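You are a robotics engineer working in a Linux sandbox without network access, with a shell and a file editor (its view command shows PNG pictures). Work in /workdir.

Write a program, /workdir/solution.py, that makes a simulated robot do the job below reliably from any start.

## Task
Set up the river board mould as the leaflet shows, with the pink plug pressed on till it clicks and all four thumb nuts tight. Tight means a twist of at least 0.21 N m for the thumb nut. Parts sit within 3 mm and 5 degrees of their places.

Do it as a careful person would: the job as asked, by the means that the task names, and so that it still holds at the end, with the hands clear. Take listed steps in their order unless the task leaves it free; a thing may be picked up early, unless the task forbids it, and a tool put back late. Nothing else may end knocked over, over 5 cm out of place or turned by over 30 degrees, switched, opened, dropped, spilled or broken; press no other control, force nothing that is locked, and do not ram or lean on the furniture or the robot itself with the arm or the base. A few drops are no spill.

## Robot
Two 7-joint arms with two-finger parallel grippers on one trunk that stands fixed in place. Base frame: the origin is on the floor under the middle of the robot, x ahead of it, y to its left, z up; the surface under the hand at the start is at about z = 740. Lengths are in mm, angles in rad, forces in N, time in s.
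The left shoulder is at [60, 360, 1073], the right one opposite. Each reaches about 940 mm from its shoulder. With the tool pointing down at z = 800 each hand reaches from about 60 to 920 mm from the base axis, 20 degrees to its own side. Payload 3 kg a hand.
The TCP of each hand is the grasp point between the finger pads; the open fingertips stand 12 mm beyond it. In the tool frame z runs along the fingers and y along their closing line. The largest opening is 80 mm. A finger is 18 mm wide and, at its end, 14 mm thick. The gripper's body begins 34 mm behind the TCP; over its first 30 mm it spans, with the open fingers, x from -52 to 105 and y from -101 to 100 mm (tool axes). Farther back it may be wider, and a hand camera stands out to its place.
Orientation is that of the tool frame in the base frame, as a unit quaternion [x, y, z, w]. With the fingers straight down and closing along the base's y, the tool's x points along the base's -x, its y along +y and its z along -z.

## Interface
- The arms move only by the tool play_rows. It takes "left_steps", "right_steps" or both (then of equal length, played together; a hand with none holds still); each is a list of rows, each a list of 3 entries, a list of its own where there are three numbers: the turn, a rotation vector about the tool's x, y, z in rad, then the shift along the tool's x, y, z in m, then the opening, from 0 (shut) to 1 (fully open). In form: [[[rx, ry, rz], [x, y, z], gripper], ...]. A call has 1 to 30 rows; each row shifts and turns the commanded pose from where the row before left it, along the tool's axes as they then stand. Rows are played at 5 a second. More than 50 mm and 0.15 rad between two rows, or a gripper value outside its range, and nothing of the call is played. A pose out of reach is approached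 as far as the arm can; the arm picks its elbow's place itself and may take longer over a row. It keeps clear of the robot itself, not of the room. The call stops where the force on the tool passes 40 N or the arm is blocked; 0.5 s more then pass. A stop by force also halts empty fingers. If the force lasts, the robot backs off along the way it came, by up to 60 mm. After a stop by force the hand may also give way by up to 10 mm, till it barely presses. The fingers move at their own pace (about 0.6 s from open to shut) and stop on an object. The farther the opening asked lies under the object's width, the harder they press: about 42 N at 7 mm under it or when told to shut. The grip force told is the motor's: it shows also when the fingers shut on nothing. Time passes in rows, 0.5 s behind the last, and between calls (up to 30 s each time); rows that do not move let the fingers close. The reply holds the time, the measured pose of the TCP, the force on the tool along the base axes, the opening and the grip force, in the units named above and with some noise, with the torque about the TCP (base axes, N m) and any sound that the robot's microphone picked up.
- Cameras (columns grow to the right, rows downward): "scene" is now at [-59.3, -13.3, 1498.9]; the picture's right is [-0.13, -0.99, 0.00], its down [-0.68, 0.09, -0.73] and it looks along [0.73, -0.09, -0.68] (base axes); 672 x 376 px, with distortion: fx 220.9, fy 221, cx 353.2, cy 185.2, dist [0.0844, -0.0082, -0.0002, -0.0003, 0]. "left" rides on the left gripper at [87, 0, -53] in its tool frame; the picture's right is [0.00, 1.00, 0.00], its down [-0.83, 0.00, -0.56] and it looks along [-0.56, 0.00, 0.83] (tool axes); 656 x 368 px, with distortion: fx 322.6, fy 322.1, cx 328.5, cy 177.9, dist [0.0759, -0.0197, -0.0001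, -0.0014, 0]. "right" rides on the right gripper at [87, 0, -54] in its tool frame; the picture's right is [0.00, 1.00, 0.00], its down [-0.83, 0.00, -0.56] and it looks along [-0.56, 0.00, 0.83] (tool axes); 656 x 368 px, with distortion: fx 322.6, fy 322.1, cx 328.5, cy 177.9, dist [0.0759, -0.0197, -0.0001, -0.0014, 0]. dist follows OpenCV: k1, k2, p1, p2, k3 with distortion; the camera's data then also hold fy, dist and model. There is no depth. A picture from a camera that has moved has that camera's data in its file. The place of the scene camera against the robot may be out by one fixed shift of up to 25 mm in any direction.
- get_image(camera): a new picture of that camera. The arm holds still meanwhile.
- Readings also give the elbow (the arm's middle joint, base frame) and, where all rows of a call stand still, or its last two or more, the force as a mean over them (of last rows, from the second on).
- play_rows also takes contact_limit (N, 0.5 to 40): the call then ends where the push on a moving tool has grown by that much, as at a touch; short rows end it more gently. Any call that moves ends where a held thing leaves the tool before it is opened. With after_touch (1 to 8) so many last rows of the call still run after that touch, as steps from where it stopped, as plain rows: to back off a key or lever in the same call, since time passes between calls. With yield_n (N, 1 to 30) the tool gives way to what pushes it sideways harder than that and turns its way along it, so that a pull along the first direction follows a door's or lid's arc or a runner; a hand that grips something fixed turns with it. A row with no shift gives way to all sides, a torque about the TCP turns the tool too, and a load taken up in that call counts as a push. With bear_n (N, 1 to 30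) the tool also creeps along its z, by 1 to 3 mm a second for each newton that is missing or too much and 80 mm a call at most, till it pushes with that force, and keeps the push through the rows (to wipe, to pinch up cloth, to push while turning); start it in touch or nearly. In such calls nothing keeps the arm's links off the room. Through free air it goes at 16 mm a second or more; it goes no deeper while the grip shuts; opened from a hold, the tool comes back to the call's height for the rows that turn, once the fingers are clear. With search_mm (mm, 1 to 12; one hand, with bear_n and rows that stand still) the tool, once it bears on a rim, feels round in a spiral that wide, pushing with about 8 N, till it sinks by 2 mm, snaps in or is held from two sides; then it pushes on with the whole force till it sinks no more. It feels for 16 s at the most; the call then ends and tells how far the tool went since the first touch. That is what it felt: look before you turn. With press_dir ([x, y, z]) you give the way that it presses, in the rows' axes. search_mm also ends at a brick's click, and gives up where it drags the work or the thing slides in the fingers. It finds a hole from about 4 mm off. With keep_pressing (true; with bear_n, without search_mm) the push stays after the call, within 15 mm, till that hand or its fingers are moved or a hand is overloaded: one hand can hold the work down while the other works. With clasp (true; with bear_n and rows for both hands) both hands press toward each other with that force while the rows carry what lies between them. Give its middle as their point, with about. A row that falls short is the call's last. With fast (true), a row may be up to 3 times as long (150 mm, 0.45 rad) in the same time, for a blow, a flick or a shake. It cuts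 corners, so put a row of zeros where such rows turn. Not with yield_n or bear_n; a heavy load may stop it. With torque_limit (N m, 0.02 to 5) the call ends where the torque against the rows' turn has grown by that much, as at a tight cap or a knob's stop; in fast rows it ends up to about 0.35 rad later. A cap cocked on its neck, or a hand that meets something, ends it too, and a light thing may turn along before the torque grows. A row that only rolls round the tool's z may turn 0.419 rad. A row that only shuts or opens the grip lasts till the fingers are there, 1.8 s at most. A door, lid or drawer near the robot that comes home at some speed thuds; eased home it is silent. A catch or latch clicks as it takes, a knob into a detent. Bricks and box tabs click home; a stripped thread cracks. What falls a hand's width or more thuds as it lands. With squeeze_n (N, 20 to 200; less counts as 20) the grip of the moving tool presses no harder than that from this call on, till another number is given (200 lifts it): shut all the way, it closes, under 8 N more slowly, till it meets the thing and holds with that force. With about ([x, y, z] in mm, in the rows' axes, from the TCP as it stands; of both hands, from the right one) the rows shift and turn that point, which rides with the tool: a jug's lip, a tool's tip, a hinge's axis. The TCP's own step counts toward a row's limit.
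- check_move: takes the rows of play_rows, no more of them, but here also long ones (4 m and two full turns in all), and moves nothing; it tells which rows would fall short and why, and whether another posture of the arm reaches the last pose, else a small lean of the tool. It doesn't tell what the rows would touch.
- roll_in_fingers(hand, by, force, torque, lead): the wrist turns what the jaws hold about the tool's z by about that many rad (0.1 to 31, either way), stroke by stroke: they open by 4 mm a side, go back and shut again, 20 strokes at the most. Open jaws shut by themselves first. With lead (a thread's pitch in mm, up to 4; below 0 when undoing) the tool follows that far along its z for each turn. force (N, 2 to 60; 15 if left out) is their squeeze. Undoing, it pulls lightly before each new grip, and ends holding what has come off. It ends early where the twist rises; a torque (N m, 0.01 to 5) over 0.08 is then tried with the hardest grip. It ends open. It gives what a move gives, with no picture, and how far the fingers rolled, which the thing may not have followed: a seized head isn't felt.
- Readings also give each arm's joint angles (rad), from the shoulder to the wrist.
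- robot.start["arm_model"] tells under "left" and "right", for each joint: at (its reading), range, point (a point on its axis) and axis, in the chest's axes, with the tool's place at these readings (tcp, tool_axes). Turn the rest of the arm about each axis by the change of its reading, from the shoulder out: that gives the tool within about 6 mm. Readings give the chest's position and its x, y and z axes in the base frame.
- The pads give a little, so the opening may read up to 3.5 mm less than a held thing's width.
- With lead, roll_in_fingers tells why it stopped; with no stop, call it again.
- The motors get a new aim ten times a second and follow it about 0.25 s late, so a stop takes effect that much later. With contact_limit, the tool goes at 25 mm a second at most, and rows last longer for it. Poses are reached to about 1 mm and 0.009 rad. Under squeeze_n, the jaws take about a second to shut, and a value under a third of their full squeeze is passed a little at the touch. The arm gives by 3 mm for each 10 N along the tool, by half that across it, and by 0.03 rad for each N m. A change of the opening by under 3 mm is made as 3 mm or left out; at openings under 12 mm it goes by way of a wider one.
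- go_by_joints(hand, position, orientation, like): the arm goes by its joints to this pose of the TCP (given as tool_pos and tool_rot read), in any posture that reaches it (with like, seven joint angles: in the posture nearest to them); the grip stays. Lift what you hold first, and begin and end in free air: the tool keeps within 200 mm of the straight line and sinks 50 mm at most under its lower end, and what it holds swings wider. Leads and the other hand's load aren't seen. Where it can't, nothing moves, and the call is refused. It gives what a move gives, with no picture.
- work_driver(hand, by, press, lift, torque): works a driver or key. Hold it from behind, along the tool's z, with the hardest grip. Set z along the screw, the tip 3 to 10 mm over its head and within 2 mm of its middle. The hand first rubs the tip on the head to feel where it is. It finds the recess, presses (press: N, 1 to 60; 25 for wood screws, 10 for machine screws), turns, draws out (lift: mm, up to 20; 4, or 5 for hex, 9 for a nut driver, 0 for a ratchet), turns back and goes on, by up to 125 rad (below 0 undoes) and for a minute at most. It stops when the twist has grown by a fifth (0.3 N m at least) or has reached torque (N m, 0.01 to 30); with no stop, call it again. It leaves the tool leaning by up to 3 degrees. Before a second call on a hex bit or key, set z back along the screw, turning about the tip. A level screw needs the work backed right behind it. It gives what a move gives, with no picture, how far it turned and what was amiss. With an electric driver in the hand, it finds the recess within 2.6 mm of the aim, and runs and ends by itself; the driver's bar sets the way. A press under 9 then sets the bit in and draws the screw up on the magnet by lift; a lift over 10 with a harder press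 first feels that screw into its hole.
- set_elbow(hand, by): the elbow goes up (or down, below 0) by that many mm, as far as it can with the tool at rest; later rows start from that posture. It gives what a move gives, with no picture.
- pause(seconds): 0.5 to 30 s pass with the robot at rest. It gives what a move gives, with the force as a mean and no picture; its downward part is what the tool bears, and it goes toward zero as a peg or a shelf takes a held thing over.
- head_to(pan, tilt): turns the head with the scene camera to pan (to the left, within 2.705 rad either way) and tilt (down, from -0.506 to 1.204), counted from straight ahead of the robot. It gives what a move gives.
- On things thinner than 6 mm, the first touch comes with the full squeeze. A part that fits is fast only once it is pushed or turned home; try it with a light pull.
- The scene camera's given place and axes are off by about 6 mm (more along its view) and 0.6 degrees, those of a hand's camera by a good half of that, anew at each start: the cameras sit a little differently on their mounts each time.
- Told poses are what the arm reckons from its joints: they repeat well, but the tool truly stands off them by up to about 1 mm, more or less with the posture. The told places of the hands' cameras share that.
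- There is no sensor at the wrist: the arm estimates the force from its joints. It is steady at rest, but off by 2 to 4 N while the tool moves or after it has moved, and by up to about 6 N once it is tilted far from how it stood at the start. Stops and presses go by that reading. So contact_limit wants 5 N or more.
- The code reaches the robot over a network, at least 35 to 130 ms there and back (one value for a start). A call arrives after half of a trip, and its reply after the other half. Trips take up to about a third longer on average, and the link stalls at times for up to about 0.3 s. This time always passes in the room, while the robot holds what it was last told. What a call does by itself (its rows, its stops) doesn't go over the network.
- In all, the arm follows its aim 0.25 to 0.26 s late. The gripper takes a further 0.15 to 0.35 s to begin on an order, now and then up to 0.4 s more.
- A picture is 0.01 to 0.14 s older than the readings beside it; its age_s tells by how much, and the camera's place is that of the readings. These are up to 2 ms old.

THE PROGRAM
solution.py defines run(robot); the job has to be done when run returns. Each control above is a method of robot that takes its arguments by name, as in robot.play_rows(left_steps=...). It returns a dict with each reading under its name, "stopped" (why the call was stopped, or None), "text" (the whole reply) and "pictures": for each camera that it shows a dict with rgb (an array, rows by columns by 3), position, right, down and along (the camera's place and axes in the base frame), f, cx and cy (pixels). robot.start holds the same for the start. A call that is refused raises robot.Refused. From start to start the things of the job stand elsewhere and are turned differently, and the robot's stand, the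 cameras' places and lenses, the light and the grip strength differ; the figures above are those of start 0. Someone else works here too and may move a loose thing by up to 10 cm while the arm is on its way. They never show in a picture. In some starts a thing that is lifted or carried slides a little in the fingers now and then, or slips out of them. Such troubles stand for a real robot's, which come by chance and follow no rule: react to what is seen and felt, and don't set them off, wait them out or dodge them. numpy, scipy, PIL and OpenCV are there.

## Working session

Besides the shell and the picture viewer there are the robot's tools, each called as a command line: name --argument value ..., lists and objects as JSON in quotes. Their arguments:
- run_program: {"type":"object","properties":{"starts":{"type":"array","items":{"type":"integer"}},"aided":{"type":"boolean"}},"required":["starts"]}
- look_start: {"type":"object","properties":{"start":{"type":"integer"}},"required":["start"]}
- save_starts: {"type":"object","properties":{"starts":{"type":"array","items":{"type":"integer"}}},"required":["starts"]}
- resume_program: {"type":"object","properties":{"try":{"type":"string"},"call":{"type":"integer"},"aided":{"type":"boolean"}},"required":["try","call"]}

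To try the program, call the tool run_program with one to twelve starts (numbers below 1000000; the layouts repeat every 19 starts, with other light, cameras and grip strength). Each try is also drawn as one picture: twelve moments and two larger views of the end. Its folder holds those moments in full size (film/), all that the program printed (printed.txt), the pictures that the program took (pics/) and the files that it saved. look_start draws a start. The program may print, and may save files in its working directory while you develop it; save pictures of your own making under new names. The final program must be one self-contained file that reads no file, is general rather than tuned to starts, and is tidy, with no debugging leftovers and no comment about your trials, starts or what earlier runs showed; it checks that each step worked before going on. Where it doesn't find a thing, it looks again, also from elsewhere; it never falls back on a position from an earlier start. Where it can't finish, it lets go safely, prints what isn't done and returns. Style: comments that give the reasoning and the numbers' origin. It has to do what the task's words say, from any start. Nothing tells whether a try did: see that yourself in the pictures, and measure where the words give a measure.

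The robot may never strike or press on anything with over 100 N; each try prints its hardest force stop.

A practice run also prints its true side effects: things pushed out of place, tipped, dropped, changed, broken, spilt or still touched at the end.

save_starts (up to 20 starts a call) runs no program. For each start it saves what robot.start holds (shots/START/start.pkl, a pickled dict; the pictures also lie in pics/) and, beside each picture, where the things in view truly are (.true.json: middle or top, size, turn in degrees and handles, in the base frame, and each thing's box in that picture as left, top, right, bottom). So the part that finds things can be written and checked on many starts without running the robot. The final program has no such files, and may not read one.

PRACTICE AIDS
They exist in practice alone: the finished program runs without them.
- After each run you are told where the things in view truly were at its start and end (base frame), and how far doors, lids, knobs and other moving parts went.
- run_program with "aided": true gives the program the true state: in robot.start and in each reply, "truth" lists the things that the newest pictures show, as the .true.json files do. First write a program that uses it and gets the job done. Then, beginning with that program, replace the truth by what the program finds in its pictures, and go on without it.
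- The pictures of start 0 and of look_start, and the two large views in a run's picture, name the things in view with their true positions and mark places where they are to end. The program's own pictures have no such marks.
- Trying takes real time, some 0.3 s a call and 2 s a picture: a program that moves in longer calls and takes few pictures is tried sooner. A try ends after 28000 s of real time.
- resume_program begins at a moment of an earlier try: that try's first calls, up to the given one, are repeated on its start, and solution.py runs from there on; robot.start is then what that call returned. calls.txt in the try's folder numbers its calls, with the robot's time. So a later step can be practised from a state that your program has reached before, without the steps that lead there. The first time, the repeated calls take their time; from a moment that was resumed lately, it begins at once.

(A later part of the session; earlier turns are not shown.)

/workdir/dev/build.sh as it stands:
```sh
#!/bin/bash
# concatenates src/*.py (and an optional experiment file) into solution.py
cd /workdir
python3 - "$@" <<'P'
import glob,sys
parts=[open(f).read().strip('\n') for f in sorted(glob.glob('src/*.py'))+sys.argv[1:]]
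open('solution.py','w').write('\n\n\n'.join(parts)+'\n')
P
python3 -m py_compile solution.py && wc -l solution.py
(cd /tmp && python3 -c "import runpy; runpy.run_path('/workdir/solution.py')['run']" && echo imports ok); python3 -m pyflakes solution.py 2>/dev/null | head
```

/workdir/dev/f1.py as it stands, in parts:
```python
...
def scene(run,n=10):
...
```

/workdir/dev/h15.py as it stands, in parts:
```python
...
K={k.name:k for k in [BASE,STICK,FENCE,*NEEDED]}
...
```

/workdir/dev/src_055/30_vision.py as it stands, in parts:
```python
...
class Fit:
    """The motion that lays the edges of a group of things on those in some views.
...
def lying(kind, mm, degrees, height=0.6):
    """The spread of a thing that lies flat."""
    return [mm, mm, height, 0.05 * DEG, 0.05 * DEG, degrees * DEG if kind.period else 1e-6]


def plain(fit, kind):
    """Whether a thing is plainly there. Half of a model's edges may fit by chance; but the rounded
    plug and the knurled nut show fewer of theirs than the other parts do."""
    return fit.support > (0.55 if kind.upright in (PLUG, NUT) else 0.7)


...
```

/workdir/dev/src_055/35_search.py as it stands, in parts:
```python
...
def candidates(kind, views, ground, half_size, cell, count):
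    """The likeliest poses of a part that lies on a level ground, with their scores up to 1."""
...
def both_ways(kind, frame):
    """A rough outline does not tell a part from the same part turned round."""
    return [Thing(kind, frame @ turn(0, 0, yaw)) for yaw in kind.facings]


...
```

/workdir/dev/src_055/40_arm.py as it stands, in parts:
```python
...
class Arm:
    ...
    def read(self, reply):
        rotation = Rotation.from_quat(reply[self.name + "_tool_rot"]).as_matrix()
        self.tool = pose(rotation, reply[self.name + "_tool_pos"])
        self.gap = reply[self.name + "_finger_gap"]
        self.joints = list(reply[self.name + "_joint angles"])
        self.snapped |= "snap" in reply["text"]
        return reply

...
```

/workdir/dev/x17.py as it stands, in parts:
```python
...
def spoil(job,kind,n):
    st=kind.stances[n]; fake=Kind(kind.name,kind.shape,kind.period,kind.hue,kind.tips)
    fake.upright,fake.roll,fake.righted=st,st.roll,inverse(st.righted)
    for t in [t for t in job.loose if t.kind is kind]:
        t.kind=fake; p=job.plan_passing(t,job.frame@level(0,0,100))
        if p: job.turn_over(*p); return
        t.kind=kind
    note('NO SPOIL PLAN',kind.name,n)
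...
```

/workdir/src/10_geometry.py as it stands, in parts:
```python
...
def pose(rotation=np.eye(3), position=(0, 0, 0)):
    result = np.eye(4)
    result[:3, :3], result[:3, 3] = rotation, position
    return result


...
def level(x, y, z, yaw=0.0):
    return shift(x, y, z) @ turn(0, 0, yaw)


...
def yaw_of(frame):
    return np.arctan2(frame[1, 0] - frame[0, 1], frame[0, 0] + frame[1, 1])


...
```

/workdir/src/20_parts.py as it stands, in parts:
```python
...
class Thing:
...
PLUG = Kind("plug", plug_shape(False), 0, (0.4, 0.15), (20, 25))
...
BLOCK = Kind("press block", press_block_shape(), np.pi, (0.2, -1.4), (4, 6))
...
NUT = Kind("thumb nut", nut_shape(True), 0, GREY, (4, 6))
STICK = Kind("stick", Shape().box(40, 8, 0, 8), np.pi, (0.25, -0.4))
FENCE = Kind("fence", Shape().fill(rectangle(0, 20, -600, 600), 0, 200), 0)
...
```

```bash
cd /workdir; grep "^# \|heard" runs/058_start90/log.txt | sed 's/^#    .*\(plug[^ ]*\).*/   \1/; s/ F \[.*heard/ heard/' | cut -c1-160; echo "053_start90 201 [(BLOCK,1),(BLOCK,2),(NUT,1)]" > dev/which.txt; sed -i 's/^    st=kind.stances\[n\]; fake/    if kind is BLOCK and n==1: job.set_aside(next(t for t in job.loose if t.kind is kind))\n    st=kind.stances[n]; fake/; s/fake.upright,fake.roll,fake.righted=st,st.roll,inverse(st.righted)/fake.upright,fake.roll,fake.righted,fake.yaw=st,st.roll,inverse(st.righted),0/' dev/x17.py; dev/build.sh dev/log.py dev/x3.py dev/x15.py dev/x17.py
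```

```text
# stock 24s [ 712.52 -151.42  751.42   -0.      0.     -2.26] {} [-3.42  1.31  4.83  0.08  0.41  0.02] [ 0.39  3.28  6.   -0.14  0.05 -0.15]
   plug[104,-85,0,177]
# ==== PASS plug 90.0 [104.3  -85.16   0.11  -0.    -0.   177.2 ] right -10 5.0 0 -20.0 [100. 140.   0.  -0.  -0.  15.]
# TROUBLE take the plug lies the other way round
# stock 20s [ 712.21 -151.33  751.42   -0.      0.     -2.3 ] {} [-3.42  1.31  4.83  0.08  0.41  0.02] [ 0.39  3.28  6.   -0.14  0.05 -0.15]
   plug[104,-85,0,0]
# ==== PASS plug 90.0 [104.15 -85.38   0.43   0.    -0.     0.22] right -10 0.0 0 -25.0 [100. 140.   0.  -0.   0.  -0.]
# held [-1.42 -0.08 -0.75  0.   -0.39 -0.25] sup 0.85 1.00
# held [-1.44 -0.03 -0.77 -0.   -0.39 -0.23] sup 1.00 1.00
# stock 21s [ 712.11 -151.43  751.42    0.     -0.     -2.37] {} [-3.42  1.31  4.83  0.08  0.41  0.02] [ 0.39  3.28  6.   -0.14  0.05 -0.15]
   plug[100,140,0,0]
# ==== plug [100. 140.] -> [  0. -90.] right [-0.5   0.   30.88] [ 12.63   0.   -25.  ] 167.0
# held [-0.72 -0.05  1.31  0.02 -0.29 -0.  ] sup 1.00 0.85
# held [-0.72 -0.06  1.32  0.03 -0.29 -0.  ] sup 1.00 0.89
# held [-0.68 -0.06  1.35  0.03 -0.28 -0.  ] sup 1.00 1.00
# lowered True rise 10.0 [ 0.24 -0.3   1.66  0.22 -0.01  0.15]
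105 play {right: 17, contact_limit: 28} t 443.9 [ 707.4 -241.7  803.8] heard: snap
# pressed [-0.06  0.2   0.56  0.28 -0.59  0.15]
# END 197.86
2236 solution.py
imports ok
```

resume_program --try "053_start90" --call 200

```text
start 90: the program ran to its end; ended at 1158 s after 273 calls; force stops 0; side effects: none; picture: runs/059_start90/film.png
truly, at the start (base frame, mm): mould base middle [712.0, -151.0, 792.0], turned -92.0 degrees; long wall middle [765.0, 33.0, 770.0], turned 178.0 degrees; end wall middle [840.0, 159.0, 770.0], turned -92.0 degrees; walnut slab middle [743.0, 97.0, 762.0], turned -2.0 degrees; press block middle [690.0, 165.0, 760.0], turned -92.0 degrees; clamp bar middle [817.0, 215.0, 765.0], turned -92.0 degrees; long wall middle [750.0, -338.0, 770.0], turned -2.0 degrees; end wall middle [814.0, -470.0, 770.0], turned -92.0 degrees; maple slab middle [722.0, -401.0, 762.0], turned 178.0 degrees; press block middle [664.0, -464.0, 760.0], turned -92.0 degrees; clamp bar middle [787.0, -524.0, 765.0], turned -92.0 degrees; thick washer middle [785.0, 275.0, 761.0], turned -92.0 degrees; thick washer middle [850.0, 272.0, 761.0], turned -92.0 degrees; thick washer middle [750.0, -581.0, 761.0], turned -92.0 degrees; thick washer middle [815.0, -583.0, 761.0], turned -92.0 degrees; thumb nut middle [690.0, 223.0, 760.0], turned -2.0 degrees
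truly, at the end (base frame, mm): mould base middle [712.0, -151.0, 792.0], turned -92.0 degrees; long wall middle [646.0, -149.0, 790.0], turned -92.0 degrees; end wall middle [716.0, -35.0, 790.0], turned -92.0 degrees; walnut slab middle [677.0, -149.0, 782.0], turned -92.0 degrees; press block middle [742.0, -411.0, 760.0], turned -92.0 degrees; clamp bar middle [817.0, 215.0, 765.0], turned -92.0 degrees; long wall middle [780.0, -154.0, 790.0], turned 88.0 degrees; end wall middle [708.0, -267.0, 790.0], turned -92.0 degrees; maple slab middle [747.0, -152.0, 782.0], turned 88.0 degrees; press block middle [763.0, 107.0, 760.0], turned -92.0 degrees; clamp bar middle [787.0, -524.0, 765.0], turned -92.0 degrees; thick washer middle [785.0, 275.0, 761.0], turned -92.0 degrees; thick washer middle [850.0, 272.0, 761.0], turned -92.0 degrees; thick washer middle [750.0, -581.0, 761.0], turned -92.0 degrees; thick washer middle [815.0, -583.0, 761.0], turned -92.0 degrees; thumb nut middle [761.0, 67.0, 760.0], turned 148.0 degrees
```

```bash
cd /workdir; grep "^# \|heard\|stopped\|TOUCH" runs/059_start90/log.txt | grep -v "^#    " | sed 's/ F \[.*heard/ heard/' | cut -c1-150
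```

```text
# stock 16s [ 712.49 -151.55  751.42    0.      0.     -2.25] {} [-3.42  1.31  4.83  0.08  0.41  0.02] [ 0.39  3.28  6.   -0.14  0.05 -0.15]
# ==== STAGE press block 0
# held [-0.97  0.22  0.4  -0.01 -0.27  0.21] sup 1.00 1.00
# staged [ 40. 260.   0.   0.   0.  -0.] 42.06
# ==== PASS press block 90.0 [ 40. 260.   0.   0.   0.  -0.] right -40 -20.0 0 0.0 [-50. 260.   0.  -0.   0.  -0.]
# held [0.04 0.11 0.   0.08 0.16 0.29] sup 1.00 1.00
# held [-2.25  0.01  0.78  0.07  0.45  0.12] sup 0.83 1.00
# stock 25s [ 712.31 -151.61  751.42    0.      0.     -2.33] {} [-3.42  1.31  4.83  0.08  0.41  0.02] [ 0.39  3.28  6.   -0.14  0.05 -0.15]
# SPOILT press block 1 [1] 0
# PLAN True
# ==== PASS press block 90.0 [-53.31 260.36   0.58  -0.     0.     0.37] left 30 0.0 -25 0.0 [  40. -260.    0.    0.    0.    0.]
# held [-0.85  0.26 -1.46 -0.01 -0.24  0.43] sup 0.92 0.94
# held [-0.87  0.23 -1.47 -0.01 -0.22  0.44] sup 0.94 0.92
92 play {right: 9, contact_limit: 8} t 670.5 [ 717.7 -410.9  767.5] F [ 0.1 -0.9  1.6] J [-0.3  0.8  0.2]  gap 23.4 34.1 stopped in row 8 (right hand)
# stock 25s [ 712.13 -151.43  751.42    0.     -0.     -2.3 ] {} [-3.42  1.31  4.83  0.08  0.41  0.02] [ 0.39  3.28  6.   -0.14  0.05 -0.15]
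# RIGHTED [0, 0]
# ==== PASS press block 180.0 [ -34.87 -315.5    -0.47   -0.01    0.01    0.01] right 0 0.0 30 0.0 [-50. 260.   0.   0.   0.   0.]
# held [-0.9   0.05 -0.7  -0.02  0.01 -0.07] sup 1.00 1.00
# held [-0.81  0.04 -0.69 -0.02 -0.01 -0.01] sup 0.94 0.86
# stock 25s [ 712.13 -151.27  751.42    0.      0.     -2.32] {} [-3.42  1.31  4.83  0.08  0.41  0.02] [ 0.39  3.28  6.   -0.14  0.05 -0.15]
# SPOILT press block 2 [2] 0
# PLAN True
# ==== PASS press block 180.0 [-51.23 259.86  -0.04  -0.    -0.     0.13] right -10 0.0 20 0.0 [ 40. 260.   0.   0.  -0.  -0.]
# held [ 0.21  0.11 -0.08 -0.01 -0.16  0.1 ] sup 0.87 0.95
# held [ 0.25  0.15 -0.07 -0.02 -0.15  0.02] sup 0.94 0.83
# stock 26s [ 712.49 -151.29  751.42    0.      0.     -2.3 ] {} [-3.42  1.31  4.83  0.08  0.41  0.02] [ 0.39  3.28  6.   -0.14  0.05 -0.15]
# RIGHTED [0, 0]
# ==== PASS thumb nut 180.0 [-38.21 372.22   0.76  -0.    -0.    -0.04] left 0 0.0 0 0.0 [  40. -220.    0.    0.    0.  -15.]
# held [-0.16  0.1   0.88  0.02  0.02  0.  ] sup 0.64 0.91
# held [-0.23  0.13  0.78  0.02  0.01  0.  ] sup 0.79 0.93
# stock 20s [ 712.46 -151.48  751.42   -0.      0.     -2.27] {} [-3.42  1.31  4.83  0.08  0.41  0.02] [ 0.39  3.28  6.   -0.14  0.05 -0.15]
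# SPOILT thumb nut 1 [1] 0
# PLAN True
# ==== PASS thumb nut 180.0 [  41.65 -218.74   -0.55   -0.      0.     -0.  ] right 0 0.0 0 0.0 [ 40. 220.   0.  -0.  -0.  -0.]
# held [ 0.88  0.09  0.82 -0.01  0.04 -0.  ] sup 0.80 0.80
# held [ 0.84  0.13  0.75 -0.02  0.04 -0.  ] sup 0.79 0.79
# stock 21s [ 712.17 -151.77  751.42    0.     -0.     -2.33] {} [-3.42  1.31  4.83  0.08  0.41  0.02] [ 0.39  3.28  6.   -0.14  0.05 -0.15]
# RIGHTED [0, 0, 0, 0]
# END 728.71
```

```bash
cd /workdir; dev/build.sh; awk 'length>100' src/*.py; cp -r src dev/src_059; grep "^92 " runs/059_start90/log.txt | cut -c100-400; cat dev/f1.py | head -20; cat > dev/j6.py <<'P'
__name__='x'; exec(open('/workdir/dev/h15.py').read())
ds=sorted(glob.glob('/workdir/runs/03[45]*')+glob.glob('/workdir/runs/04[14]*')+glob.glob('/workdir/runs/053*'))[int(sys.argv[1])::2]
for d in ds:
    d=d.split('/')[-1]; run='%d_%s'%(int(d[:3]),d.split('start')[1]); L=open('/workdir/runs/%s/log.txt'%d).read().split('\n')
    s,R,arms,V=scene(run); g=next(l for l in L if l.startswith('# gains'))
    for n,x in zip(('right','left'),re.findall(r'\[(.*?)\]',g)): arms[n].gain=np.array(x.split(),np.float32)
    views=[v() for v in V[:11]]; f=next(f for f in R['fits'] if f['by']=='approach'); T=[Thing(K[n],p) for n,p in f['others']+f['group']]; T=[t for t in T if t.kind not in(STICK,FENCE)]
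    out=[]
    for kind in PLUG,NUT,BLOCK:
        known=[t for t in T if t.kind is not kind]; worst=9; low=9
        for t in [t for t in T if t.kind is kind]:
            M=[]
            for st in kind.stances:
                gr=level(*t.pose[:2,3],T[0].pose[2,3],yaw_of(T[0].pose)); m=0
                for score,frame in candidates(st,views,gr,(30,30),2,3):
                    if score>.45:
                        for guess in both_ways(st,frame):
                            fit=Fit([guess],views,known,lying(kind,1.5,1,1.5))
                            if fit.views>1 and plain(fit,kind): m=max(m,score+fit.support)
                M.append(m)
            worst=min(worst,M[0]-max(M[1:])); low=min(low,M[0])
        out.append('%s %.2f (%.2f)'%(kind.name[:4],worst,low))
    print(run,*out,flush=True)
P
(python3 dev/j6.py 0 > dev/o1.txt 2>&1 &); timeout 560 python3 dev/j6.py 1 > dev/o2.txt 2>&1; sleep 5; cat dev/o1.txt dev/o2.txt
```

```text
2093 solution.py
imports ok
  0.2]  gap 23.4 34.1 stopped in row 8 (right hand): TOUCH 
exec(open('/workdir/dev/off.py').read())
def scene(run,n=10):
    d='/workdir/runs/%03d_start%s'%(int(run.split('_')[0]),run.split('_')[1]); s=int(run.split('_')[1])
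    R=pickle.load(open(d+'/rec.pkl','rb')); arms=mkarms(s); views=[]
    fs=[f for f in sorted(glob.glob(d+'/pics/*t.png')) if '/000_' not in f]
    assert len(fs)==len(R['views'])
    ids={v['id']:v['arm'] for v in R['views']}
    for f in R['fits']:
        for i,m,_ in f['views']: arms[ids[i]].mount=m
    for f,r in list(zip(fs,R['views'])):
        a=arms[r['arm']]; a.tool=r['tool']; a.gap=r['gap']
        views.append(lambda a=a,r=r,f=f:(setattr(a,'tool',r['tool']),setattr(a,'gap',r['gap']),View(a,dict(r['meta'],rgb=np.array(Image.open(f).convert('RGB')))))[2])
    return s,R,arms,views
if __name__=='__main__':
  ims=[]
  for run in sys.argv[1:]:
    s,R,arms,V=scene(run); views=[v() for v in V[-10:]]
    base=Thing(BASE,truebase(s)); base.pose=Fit([base],views,[],lying(BASE,2,1)).pose; known=[base]
    for k in LARGE+SMALL: known+=find(k,NEEDED[k],views,base.pose,known)
    for k in LARGE+SMALL:
34_46 plug 1.93 (1.93) thum 0.36 (1.69) pres 1.82 (1.82)
34_50 plug 1.80 (1.80) thum 0.31 (1.70) pres 1.61 (1.61)
34_52 plug 1.88 (1.88) thum 0.34 (1.74) pres 1.64 (1.64)
35_55 plug 1.90 (1.90) thum 0.36 (1.67) pres 1.80 (1.80)
35_57 plug 1.78 (1.78) thum 0.28 (1.71) pres 1.63 (1.63)
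35_59 plug 1.91 (1.91) thum 0.29 (1.67) pres 1.79 (1.79)
35_61 plug 1.92 (1.92) thum 0.34 (1.68) pres 1.81 (1.81)
35_63 plug 1.87 (1.87) thum 0.34 (1.71) pres 1.77 (1.77)
41_65 plug 1.93 (1.93) thum 0.25 (1.67) pres 1.77 (1.77)
41_67 plug 1.92 (1.92) thum 0.33 (1.70) pres 1.80 (1.80)
41_69 plug 1.77 (1.77) thum 0.31 (1.64) pres 1.80 (1.80)
41_71 plug 1.92 (1.92) thum 0.33 (1.71) pres 1.76 (1.76)
41_73 plug 1.89 (1.89) thum 0.26 (1.65) pres 1.79 (1.79)
41_75 plug 1.92 (1.92) thum 0.31 (1.67) pres 1.78 (1.78)
44_77 plug 1.91 (1.91) thum 0.30 (1.67) pres 1.76 (1.76)
44_79 plug 1.89 (1.89) thum 0.31 (1.75) pres 1.81 (1.81)
44_81 plug 1.91 (1.91) thum 0.36 (1.68) pres 1.81 (1.81)
44_83 plug 1.78 (1.78) thum 0.30 (1.72) pres 1.63 (1.63)
44_85 plug 1.91 (1.91) thum 0.32 (1.71) pres 1.79 (1.79)
44_87 plug 1.93 (1.93) thum 0.33 (1.71) pres 1.78 (1.78)
53_89 plug 1.90 (1.90) thum 0.27 (1.63) pres 1.77 (1.77)
34_47 plug 1.93 (1.93) thum 0.30 (1.72) pres 1.80 (1.80)
34_51 plug 1.86 (1.86) thum 0.27 (1.70) pres 1.70 (1.70)
34_54 plug 1.90 (1.90) thum 0.26 (1.65) pres 1.77 (1.77)
35_56 plug 1.93 (1.93) thum 0.36 (1.68) pres 1.77 (1.77)
35_58 plug 1.87 (1.87) thum 0.27 (1.70) pres 1.77 (1.77)
35_60 plug 1.92 (1.92) thum 0.28 (1.72) pres 1.79 (1.79)
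35_62 plug 1.90 (1.90) thum 0.33 (1.73) pres 1.78 (1.78)
35_64 plug 1.84 (1.84) thum 0.26 (1.68) pres 1.76 (1.76)
41_66 plug 1.83 (1.83) thum 0.29 (1.70) pres 1.74 (1.74)
41_68 plug 1.90 (1.90) thum 0.35 (1.71) pres 1.79 (1.79)
41_70 plug 1.91 (1.91) thum 0.27 (1.66) pres 1.78 (1.78)
41_72 plug 1.88 (1.88) thum 0.30 (1.67) pres 1.78 (1.78)
41_74 plug 1.91 (1.91) thum 0.33 (1.68) pres 1.69 (1.69)
41_76 plug 1.93 (1.93) thum 0.35 (1.71) pres 1.80 (1.80)
44_78 plug 1.92 (1.92) thum 0.32 (1.72) pres 1.77 (1.77)
44_80 plug 1.77 (1.77) thum 0.26 (1.62) pres 1.76 (1.76)
44_82 plug 1.91 (1.91) thum 0.33 (1.70) pres 1.80 (1.80)
44_84 plug 1.83 (1.83) thum 0.29 (1.68) pres 1.59 (1.59)
44_86 plug 1.90 (1.90) thum 0.31 (1.75) pres 1.79 (1.79)
44_88 plug 1.83 (1.83) thum 0.32 (1.71) pres 1.63 (1.63)
53_90 plug 1.90 (1.90) thum 0.35 (1.72) pres 1.80 (1.80)
```

```bash
cd /workdir; cat dev/build.sh; cat dev/dg.sh; ls runs | tail -5; wc -l src/*.py solution.py; df -h /workdir | tail -1
```

```text
#!/bin/bash
# concatenates src/*.py (and an optional experiment file) into solution.py
cd /workdir
python3 - "$@" <<'P'
import glob,sys
parts=[open(f).read().strip('\n') for f in sorted(glob.glob('src/*.py'))+sys.argv[1:]]
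open('solution.py','w').write('\n\n\n'.join(parts)+'\n')
P
python3 -m py_compile solution.py && wc -l solution.py
(cd /tmp && python3 -c "import runpy; runpy.run_path('/workdir/solution.py')['run']" && echo imports ok); python3 -m pyflakes solution.py 2>/dev/null | head
#!/bin/bash
# short digest of runs: dev/dg.sh 017
for d in /workdir/runs/$1*; do f=$d/log.txt; echo "$(basename $d): go_by $(grep -c '^[0-9]* go_b' $f) reach $(grep -c REACH $f) maxJ3 $(grep -o 'J \[[^]]*\]' $f | tr -d 'J[]' | awk '{a=$3<0?-$3:$3; if(a>m)m=a} END{print m}') tight $(grep -c 'tight True' $f) $(grep -c 'heard.*thud' $f) thuds"
grep -n "^# \(TROUBLE\|lowered F\|checked F\|tight F\)\|REFUSED\|Error\|left the tool" $f | sed 's/  */ /g; s/F \[.*stopped in/../; s/; the commanded pose is now the measured one//' | cut -c1-140; done
055_start90
056_start90
057_start90
058_start90
059_start90
    19 src/00_head.py
   207 src/10_geometry.py
   203 src/20_parts.py
   265 src/30_vision.py
   163 src/35_search.py
   191 src/40_arm.py
   152 src/50_plan.py
   228 src/60_bench.py
   650 src/70_job.py
  2093 solution.py
  4171 total
/dev/vda        252G  6.3G   75G   8% /
```

```bash
cd /workdir; cat dev/log.py; cat dev/x3.py; dev/build.sh dev/log.py dev/x3.py
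```

```text
# ---- development logging
import pickle, re, time, sys
LOG=open('log.txt','w'); REC={'views':[],'fits':[]}; STATE={'n':0}
np.set_printoptions(precision=2,suppress=True,linewidth=220)
D6=lambda T:to_twist(T)/[1,1,1,DEG,DEG,DEG]
def note(*a):
    print('#',*[D6(x) if isinstance(x,np.ndarray) and x.shape==(4,4) else (round(x,2) if isinstance(x,float) else x) for x in a],file=LOG,flush=True)
class Logged:
    def __init__(s,r): s.r=r; s.start=r.start; s.Refused=r.Refused
    def __getattr__(s,name):
        f=getattr(s.r,name)
        def call(**k):
            STATE['n']+=1
            try: r=f(**k)
            except Exception as e:
                print(STATE['n'],name,'REFUSED',e,file=LOG,flush=True); raise
            STATE['last']=r
            if name=='roll_in_fingers' and not STATE.get('keys'): STATE['keys']=1; print('KEYS',list(r),file=LOG)
            if name=='get_image':
                print(STATE['n'],'image',k['camera'],file=LOG,flush=True); return r
            h='left' if 'left_steps' in k or k.get('hand')=='left' else 'right' if 'right_steps' in k or k.get('hand')=='right' else STATE.get('h','right')
            STATE['h']=h
            o={a:(len(b) if a.endswith('steps') else np.round(b,2).tolist() if isinstance(b,(list,float)) else b) for a,b in k.items()}
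            extra=[l for l in r['text'].split('\n') if not re.match(r'(t|left_.*?|right_.*?|chest .*?|head .*?|truth):|.* joints allow|stopped in row',l) and l.strip()]
            print(STATE['n'],name[:4],str(o).replace("'",'').replace('_steps',''),'t',r.get('t'),np.array(r[h+'_tool_pos']),'F',np.array(r[h+'_force']),'J',np.round(r[h+'_joint angles'][:3],1),'REACH' if 'out of reach' in r['text'] else '','gap',r[h+'_finger_gap'],r[h+'_grip_force'],(r['stopped'] or '').replace('the force on the tool changed by as much as was asked; the commanded pose now lies on the row\'s line, as far along as the tool got','TOUCH'),' | '.join(extra)[:600] if (r['stopped'] or name!='play_rows' or len(k)>1 or 'sound' in r['text'] or 'hear' in r['text']) else '',file=LOG,flush=True)
            return r
        return call
_vi=View.__init__
def _view(s,arm,p):
    _vi(s,arm,p); s.id=STATE['n']
    if not arm: return
    REC['views'].append(dict(id=s.id,arm=arm.name,tool=s.tool,gap=arm.gap,meta={k:v for k,v in p.items() if k!='rgb'},truth=STATE['last'].get('truth')))
View.__init__=_view
_fi=Fit.__init__
def _fit(s,group,views,others,spread,frame=None):
    t=time.time(); _fi(s,group,views,others,spread,frame)
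    STATE.setdefault('sups',[]).append(s.support)
    if STATE.get('quiet'): return
    pk=lambda L:[(x.kind.name,x.pose) for x in L]
    REC['fits'].append(dict(group=pk(group),others=pk([o for o in others if o not in group]),views=[(v.id,v.arm.mount,v.nudge) for v in views],spread=spread,frame=frame,motion=s.motion,by=sys._getframe(1).f_code.co_name))
    k=np.array([1,1,1,DEG,DEG,DEG])
    print('  fit',len(REC['fits'])-1,sys._getframe(1).f_code.co_name,group[0].kind.name,len(group),'sup %.2f'%s.support,s.twist/k,'%.1fs'%(time.time()-t),file=LOG,flush=True)
Fit.__init__=_fit
def dump(): pickle.dump(REC,open('rec.pkl','wb'))
def wrapm(cls,name,before=None,after=None,quiet=False):
    f=getattr(cls,name)
    def g(s,*a,**k):
        if before: before(s,*a,**k)
        q=STATE.get('quiet'); STATE['quiet']=q or quiet; t=time.time()
        try: r=f(s,*a,**k)
        except Trouble as e:
            if not getattr(e,'told',0): note('TROUBLE',name,e); e.told=1
            raise
        finally: STATE['quiet']=q
        STATE['dt']=time.time()-t
        if after: after(s,r,*a,**k)
        return r
    setattr(cls,name,g)
def off(arm,tool): return pose(tool[:3,:3]) @ inverse(tool) @ arm.tool @ inverse(pose(tool[:3,:3]))
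def stock(s,r):
    note('stock %.0fs'%STATE['dt'],s.frame,{k.name:s.missing(k) for k in NEEDED if s.missing(k)},*[inverse(MOUNT)@a.mount for a in s.arms])
    note('  ',*[t.kind.name[:4]+str(np.rint(D6(inverse(s.frame)@t.pose)[[0,1,2,5]]).astype(int).tolist()).replace(' ','') for t in s.loose+s.fixed])
wrapm(Bench,'survey',after=stock,quiet=True); wrapm(Bench,'survey_again',after=stock,quiet=True)
wrapm(Job,'fit_part',before=lambda s,m,st,p:note('====',m.thing.kind.name,(inverse(s.frame)@m.thing.pose)[:2,3].round(),'->',p[:2,3],m.arm.name,m.hold.tool[:3,3],m.arm.heading(m.goal@m.grasp)/DEG,time.time()-T0))
wrapm(Job,'set_aside',before=lambda s,t,*c:note("==== STAGE",t.kind.name,len(c)),after=lambda s,r,t,*c:note('staged',inverse(s.frame)@t.pose,STATE['dt']))
wrapm(Job,'lower',after=lambda s,r,a,tool,rise,*b:note('lowered',r,'rise',rise,off(a,tool)))
def _w0(s,d): STATE['w']=s.tool
wrapm(Arm,'wiggle',before=_w0,after=lambda s,r,d:note('wiggle at',STATE['w'][2,3]-752,'moved',s.tool[:3,3]-STATE['w'][:3,3]))
wrapm(Job,'press_plug',after=lambda s,r,a,tool:note('pressed',off(a,tool)))
wrapm(Job,'see_in_hand',after=lambda s,r,m,v,*a:note('held',m.held@m.grasp,'sup %.2f %.2f'%tuple(STATE['sups'][-2:])))
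wrapm(Job,'lies_at',after=lambda s,r,t,p,v,**k:note('checked',r,t.kind.name,inverse(s.frame@p)@t.pose,'sup %.2f'%STATE['sups'][-1]))
wrapm(Job,'tighten',after=lambda s,r,m:note('tight',r,s.frame))
wrapm(Job,'drag',before=lambda s,m:note('==== DRAG',m.thing.kind.name,inverse(s.frame)@m.origin,inverse(s.frame)@m.goal,m.arm.name,m.arm.heading(m.goal@m.grasp)/DEG))
wrapm(Bench,'balance_colours',after=lambda s,r,v:note('gains',*[a.gain for a in s.arms]))
for n in('choose','let_go','take','make_room','set_down','inspect'): wrapm(Job,n)
_run=run; T0=time.time()
def run(robot):
    try: _run(Logged(robot))
    except Exception:
        import traceback; traceback.print_exc(file=LOG); raise
    finally: note('END',time.time()-T0); dump()
def _bs(s,r,p,out):
    v=s.arms[int((s.frame@p)[1,3]>0)].view; P=[]
    for side in(-1,1):
        g=np.array([[(x,side*(12+o),0) for x in range(-48,49,4)] for o in(0,1,2,3,4,5)]); _,gr,bl=np.moveaxis(v.sample(v.project(carry(s.frame@p,g)))+5,-1,0)
        P.append((np.log(bl/gr)<-.87).sum(axis=1))
    note('shows',r,p[1,3],out,*P)
wrapm(Job,'block_shows',after=_bs)
wrapm(Job,'push_over',before=lambda s,t:note('==== PUSH',t.kind.name,(inverse(s.frame)@t.pose)[:3,3],t.pose[:3,2]))
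2186 solution.py
imports ok
```

```bash
cd /workdir; cat src/70_job.py | sed -n 1,330p
```

```text
# ---------------------------------------------------------------- the job

PITCH = 1.0                 # of the studs' M6 thread
SAG = 0.4                   # in coming down, a hand drifts this much away from the robot,
SKID = 2.2                  # and this times the sine of its tilt the way that its fingers point
# No stud or groove guides these parts. They may lie off by so much along and, at their ends,
# across: a slab has to leave room for the walls, and a block keep half of its 3 mm for the bar,
# which shifts it a little.
LEEWAY = {WALNUT: (1.7, 1.5), MAPLE: (1.7, 1.5), BLOCK: (1.5, 1.5)}
TIGHT = 0.3                 # N m: the 0.21 asked, and a margin for the arm's rough sense of twist


class Job(Bench):
    def __init__(self, robot):
        super().__init__(robot)
        self.undone = []
        self.doubtful = True                # whether things have to be looked for
        self.shaken = False                 # whether a fall may have shifted the slabs
        self.slipped_at = np.zeros(3)       # where a hand last lost a part

    def raised(self, tool):
        return shift(0, 0, max(self.mat + CARRY - tool[2, 3], 0)) @ tool

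    def rise(self, arm, slowly):
        """Goes straight up to the carrying height, the first so many mm gently."""
        clear = shift(0, 0, slowly) @ arm.aim
        top = self.raised(clear)
        poses = arm.line(arm.aim, clear, 8) + arm.line(clear, top, 20)
        stopped = arm.play(poses + [top] * SETTLE_ROWS)
        if stopped:
            raise Trouble(f"the {arm.name} hand could not rise: {stopped}")

    # -- taking

    def lose(self, thing, what_happened):
        """Forgets where a thing seemed to lie, so that the next look has to find it anew."""
        self.loose.remove(thing)
        raise Trouble(f"{what_happened} {thing.kind.name}")

    def approach(self, move):
        """Looks at a loose thing from high up and from close by; returns the tool's pose on it."""
        arm, thing = move.arm, move.thing
        self.make_way(arm)
        arm.opening = move.hold.taking
        for near, doubt in (False, 4), (True, 1.5):
            tool = thing.pose @ move.grasp
            arm.move(shift(0, 0, 28) @ tool if near else self.raised(tool))
            fit = Fit([thing], [arm.look()], self.around(), lying(thing.kind, doubt, 1))
            if not plain(fit, thing.kind):
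                raise Trouble(f"the {thing.kind.name} is not where it was")
            thing.pose = move.origin = fit.pose
        if thing.kind is TOPPLED_PLUG:      # its ends differ only in the hole, which may be hidden
            turned = Fit(both_ways(thing.kind, thing.pose)[1:], [arm.view], self.around(thing),
                         lying(thing.kind, 1, 1))
            if turned.support > fit.support + 0.1:      # the hole has a fifth of the edges
                thing.pose = turned.pose
                raise Trouble("the plug lies the other way round")
        return thing.pose @ move.grasp

    def take(self, move):
        """Grips a loose thing and lifts it."""
        arm, tool = move.arm, self.approach(move)
        if arm.glide(tool, step=4, contact_limit=10):
            if arm.tool[2, 3] > tool[2, 3] + 1.5:
                self.lose(move.thing, "the fingers met something beside the")
            arm.aim = shift(0, 0, 0.5) @ arm.tool
        arm.grip(0)
        if not move.hold.holding(arm.gap):
            self.lose(move.thing, "the fingers missed the")
        # The pads centre and square it; only its place between them is as it was seen.
        miss = to_twist(inverse(arm.tool) @ tool)
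        move.held = from_twist(miss * [1, 0, 1, 0, 1, 0]) @ inverse(move.grasp)
        arm.load = move
        self.rise(arm, 40)
        self.see_in_hand(move, arm.look())

    def see_in_hand(self, move, view):
        """Corrects where the thing sits in the fingers.

        It may have slid or swivelled between the pads. One picture tells depth poorly, so that is
        believed only where it explains clearly more of the edges than a thing that sits still.
        """
        arm, kind = move.arm, move.thing.kind
        model = Thing(SQUEEZED_PLUG if kind is PLUG else kind, arm.tool @ move.held)
        units = np.array([1, 1, 1, DEG, DEG, DEG if kind.period else 1e-6])
        still, slid = (Fit([model], [view], [], units * spread, arm.tool)
                       for spread in ([0.2, 0.3, 0.2, 0.3, 0.15, 0.4], [3, 0.6, 2, 0.5, 3, 2]))
        fit = slid if slid.support > still.support + (0.12 if kind.period else 0.3) else still
        move.thing.pose, move.held = fit.pose, inverse(arm.tool) @ fit.pose
        view.riders.append((model.shape, move.held))

    # -- placing

    def find_mould(self, views, near, held=None):
        """Moves the mould to where some views show it, judged near one pose on it."""
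        near = shift(*near[:3, 3])
        spread = [1.5, 1.5, 0.5, 0.03 * DEG, 0.03 * DEG, 0.4 * DEG]
        fit = Fit(self.mould, views, self.around(held), spread, near)
        if fit.support < 0.55:
            raise Trouble("the mould is not where it was")
        self.move_mould(near @ level(*fit.twist[:2], 0, fit.twist[5]) @ inverse(near))
        return fit

    def sight(self, move, tool):
        """A pose near the tool's from which the held thing hides least of the base."""
        def doubt(offset):
            trial = copy.copy(move.arm.view)
            trial.tool = self.raised(tool @ shift(*offset, 0))
            if move.arm.strain(trial.tool) >= 1:
                return np.inf
            edges = Profiles(trial, self.mould[0], self.around(move.thing), 1)
            rate = edges.twist_rate(tool @ move.held)
            weights = np.array([1, 1, 0, 0, 0, norm(move.thing.kind.size[:2]) ** 2 / 4])
            prior = np.diag(np.array([2, 2, 0.5, 1e-3, 1e-3, 0.01]) ** -2)
            return weights @ np.diag(inverse(rate.T @ rate + prior))

        offsets = itertools.product((0, 35), (-50, 0, 50))
        return self.raised(tool @ shift(*min(offsets, key=doubt), 0))

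    def in_grooves(self, goal, fit):
        """An end wall's goal, moved to where the long walls' grooves are; these walls have play."""
        ends = [min(carry(where, [[x, 7, 0] for x in (GROOVE, -GROOVE)]),
                    key=lambda end: norm(end - goal[:3, 3]))
                for thing, where in zip(self.mould, fit.poses) if thing.kind is LONG_WALL]
        x, y, _ = ends[1] - ends[0]
        return (shift(*np.mean(ends, axis=0)[:2] - goal[:2, 3], 0) @ goal
                @ turn(0, 0, wrap(np.arctan2(y, x) - yaw_of(goal), np.pi)))

    def aim_at(self, move, rise):
        """Brings the held thing just over its seat; returns the tool pose that puts it there.

        The last look shows both in one picture, so that the arm's own errors drop out.
        """
        arm, seat, views = move.arm, move.seat, []
        for near in (False, True):
            tool = self.frame @ seat @ inverse(move.held)
            if near:
                arm.move(self.raised(tool), shift(0, 0, rise + 9) @ tool)
            else:
                arm.move(self.raised(arm.aim), self.sight(move, tool))
            views.append(arm.look())
            self.see_in_hand(move, views[-1])
            fit = self.find_mould(views, self.frame @ seat, move.thing)
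        goal = self.frame @ seat
        if move.thing.kind is END_WALL:
            goal = self.in_grooves(goal, fit)
        tool = goal @ inverse(move.held)
        if move.hold.drop:                  # lower than planned, the fingertips would drag things
            tool[2, 3] = max(tool[2, 3], (goal @ move.grasp)[2, 3])
        return tool

    def lower(self, arm, tool, rise, ledges, enough, beyond):
        """Lowers the hand to a pose and a little beyond, and tells whether it came low enough.

        It wiggles over each ledge, and wherever else the part catches. A part that stops just
        short is pressed: it may touch with one end, and then rights itself in the fingers.
        """
        def height():
            return arm.tool[2, 3] - tool[2, 3]

        arm.move(shift(0, 0, rise + 3.5) @ tool, exact=True)
        while True:
            stop = max([ledge + 1 for ledge in ledges if ledge < height()], default=-beyond)
            arm.glide(shift(0, 0, stop) @ tool, step=1.5, settle=1, contact_limit=8)
            before = height()
            if before > enough:
                arm.wiggle(4)
            if height() <= enough or height() > before - 2.3:
                break
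        if enough < height() < 6:
            arm.glide(shift(0, 0, -5) @ tool, step=1, contact_limit=14)
        return height() <= enough

    def leave(self, move):
        move.arm.load = None
        move.arm.grip(max(move.hold.leaving, move.arm.gap))
        self.rise(move.arm, 16)

    def set_down(self, move, goal):
        """Sets the held thing down on the bench."""
        tool = goal @ inverse(move.held)
        move.arm.move(self.raised(move.arm.aim), self.raised(tool), shift(0, 0, 12) @ tool)
        move.arm.glide(shift(0, 0, -1.5) @ tool, step=2, contact_limit=8)
        move.thing.pose = goal
        self.leave(move)

    def press_plug(self, arm, tool):
        """A push fit takes up to 30 N, and the arm gives by 0.3 mm for each N; 4.5 mm are spare."""
        for limit in (28, 36):
            if not arm.snapped:
                arm.glide(shift(0, 0, -4.5 - 0.3 * limit) @ tool, step=1, contact_limit=limit)
        if not arm.snapped:
            raise Trouble("the plug did not click")

    def tighten(self, move):
        """Runs a nut that rests on its thread down and tightens it; tells whether it is tight.

        The hand first lets go and centres on the stud, or it would swing the mould about. A twist
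        that rises before the nut can be down is a bad start: it is turned back and started again.
        """
        arm = move.arm
        arm.load = None
        tool = self.frame @ move.seat @ move.grasp
        left = arm.tool[2, 3] - (self.frame @ move.seat @ inverse(move.held))[2, 3]
        arm.grip(move.hold.leaving)
        arm.move(shift(0, 0, left) @ tool, exact=True)
        for _ in range(8):
            reply = arm.roll(31, lead=PITCH, torque=TIGHT)
            if "hold nothing" in (reply["stopped"] or ""):
                raise Trouble("the thumb nut is not on its stud")
            left -= PITCH * reply["fingers rolled"] / (2 * np.pi)
            tight = "rose to the torque" in (reply["stopped"] or "")
            if tight and left < 2.5:
                return True
            if tight:
                left += PITCH * abs(arm.roll(-7, lead=-PITCH)["fingers rolled"]) / (2 * np.pi)
            if left < -5:
                break
        return False

    def overlook(self, arm, yaw=0.0):
        view = arm.look_at(carry(self.frame, [0, 0, SLAB_TOP]), 250, yaw, 10 * DEG)
        self.find_mould([view], self.frame)
        return view

    def toward_wall(self, thing, place, by):
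        """A slab's place moved toward its long wall; None as long as that wall is not on."""
        side = np.sign(place[0, 3])
        walled = thing.kind in SLABS and any(
            wall.kind is LONG_WALL and (inverse(self.frame) @ wall.pose)[0, 3] * side > 0
            for wall in self.mould)
        return shift(side * by, 0, 0) @ place if walled else None

    def lies_at(self, thing, place, view):
        """Measures where a thing has come to lie, and tells whether that is near enough its place.

        What sits on studs or in grooves only has to be there. Once a slab's wall is on, the slab
        may lie right against it.
        """
        kind, limits = thing.kind, LEEWAY.get(thing.kind)
        if (by_wall := self.toward_wall(thing, place, 1)) is not None:
            place, limits = by_wall, [limit + 0.6 for limit in limits]
        spread = lying(kind, 2.5, 1.5, 0.3) if limits else lying(kind, 0.6, 0.4, 0.3)
        fit = Fit([Thing(kind, self.frame @ place)], [view], self.around(thing), spread)
        thing.pose = fit.pose
        x, y, _, _, _, yaw = abs(fit.twist)
        off = x, y + yaw * kind.size[0] / 2
        return plain(fit, kind) and (not limits or all(np.less(off, limits)))

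    def fit_part(self, move, step, place):
        arm, thing, kind = move.arm, move.thing, step.kind
        drift = (kind in LEEWAY) * (np.r_[SAG, 0] + SKID * (move.goal @ move.grasp)[:2, 2])
        move.seat = inverse(self.frame) @ shift(*-drift, 0) @ move.goal
        rise, *ledges = np.array([step.entry, *step.ledges]) - move.seat[2, 3]
        self.take(move)
        arm.snapped = False
        for _ in range(3):
            tool = self.aim_at(move, rise)
            # A nut stops on its thread and the plug at its catch. A part should just touch its
            # seat: let go in the air it hops aside, and pressed it is dragged as the arm gives.
            enough = {NUT: rise - 3.5, PLUG: 4}.get(kind, 2.5)
            if self.lower(arm, tool, rise, ledges, enough, 0 if move.hold.drop else 1.6):
                break
        else:
            raise Trouble(f"the {kind.name} would not go in")
        if kind.period:
            arm.centre(self.frame @ move.seat @ inverse(move.held))
        if kind is PLUG:
            self.press_plug(arm, tool)
        if kind is NUT and not self.tighten(move):
            self.undone.append("a thumb nut is not tight")
        self.leave(move)
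        thing.pose = self.frame @ place
        # The plug's click and a nut's twist have told that they are on. A washer shows best from
        # right here; all else, and a washer in doubt, is looked at together with the whole mould.
        sure = kind in (PLUG, NUT) or (kind is WASHER and self.lies_at(thing, place, arm.look()))
        self.accept(thing, sure or self.lies_at(thing, place, self.overlook(arm)))

    def accept(self, thing, in_place):
        if not in_place:
            raise Trouble(f"the {thing.kind.name} lies off its place")
        self.loose.remove(thing)
        self.mould.append(thing)

    def check_slabs(self):
        """A part that fell on the mould may have shifted them; such a slab counts as loose again.

        That shows once the part is off the mould, and as long as no block covers the slabs.
        """
        base, put_in = self.mould[0], {thing.kind: thing for thing in self.mould}
        if (not self.shaken or BLOCK in put_in or any(map(self.missing, LARGE))
                or any(thing.distance(base.shape, base.pose) < 3 for thing in self.loose)):
            return
        arm = self.arm_near(self.frame)
        for step in STEPS:
            slab = step.kind in SLABS and put_in.get(step.kind)
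            if slab and not self.lies_at(slab, *step.places, self.overlook(arm)):
                self.mould.remove(slab)
                self.loose.append(slab)
        self.shaken = False

    def slide_back(self, slab, place):
        """The move that drags a shifted slab home, where its wall leaves no room for a finger.

        It goes on till the wall squares the slab.
        """
        goal = self.toward_wall(slab, place, 2.5)
        return goal is not None and self.plan(slab, self.frame @ goal, touches(slab.kind))

    def block_shows(self, place, out):
        """Whether, from right above a bar, its block's yellow shows so many mm beside it."""
        bar = self.frame @ place
        view = self.arm_near(bar).look_at(bar[:3, 3], 200, wrap(yaw_of(bar), np.pi), 10 * DEG)
        self.find_mould([view], bar)
        lines = [[(x, side * (BLOCK.size[1] / 2 + out), 0) for x in range(-48, 49, 4)]
                 for side in (-1, 1)]
        _, green, blue = view.sample(view.project(carry(self.frame @ place, lines))).T + 5
        yellow = np.log(blue / green) < (BLOCK.hue[1] + MAPLE.hue[1]) / 2
        return yellow.sum() > 3             # more than a speck

    def square_block(self, place):
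        """Laying a bar may shift the block under it; a grip round both lines them up again."""
        for _ in range(2):
            if not self.block_shows(place, 2):
                return
            block = Thing(STRAY_BLOCK, self.frame @ place @ shift(0, 0, -BLOCK.size[2]))
            move = self.can_lift(block)
            if not move:
                return
            arm, tool = move.arm, block.pose @ move.grasp
```

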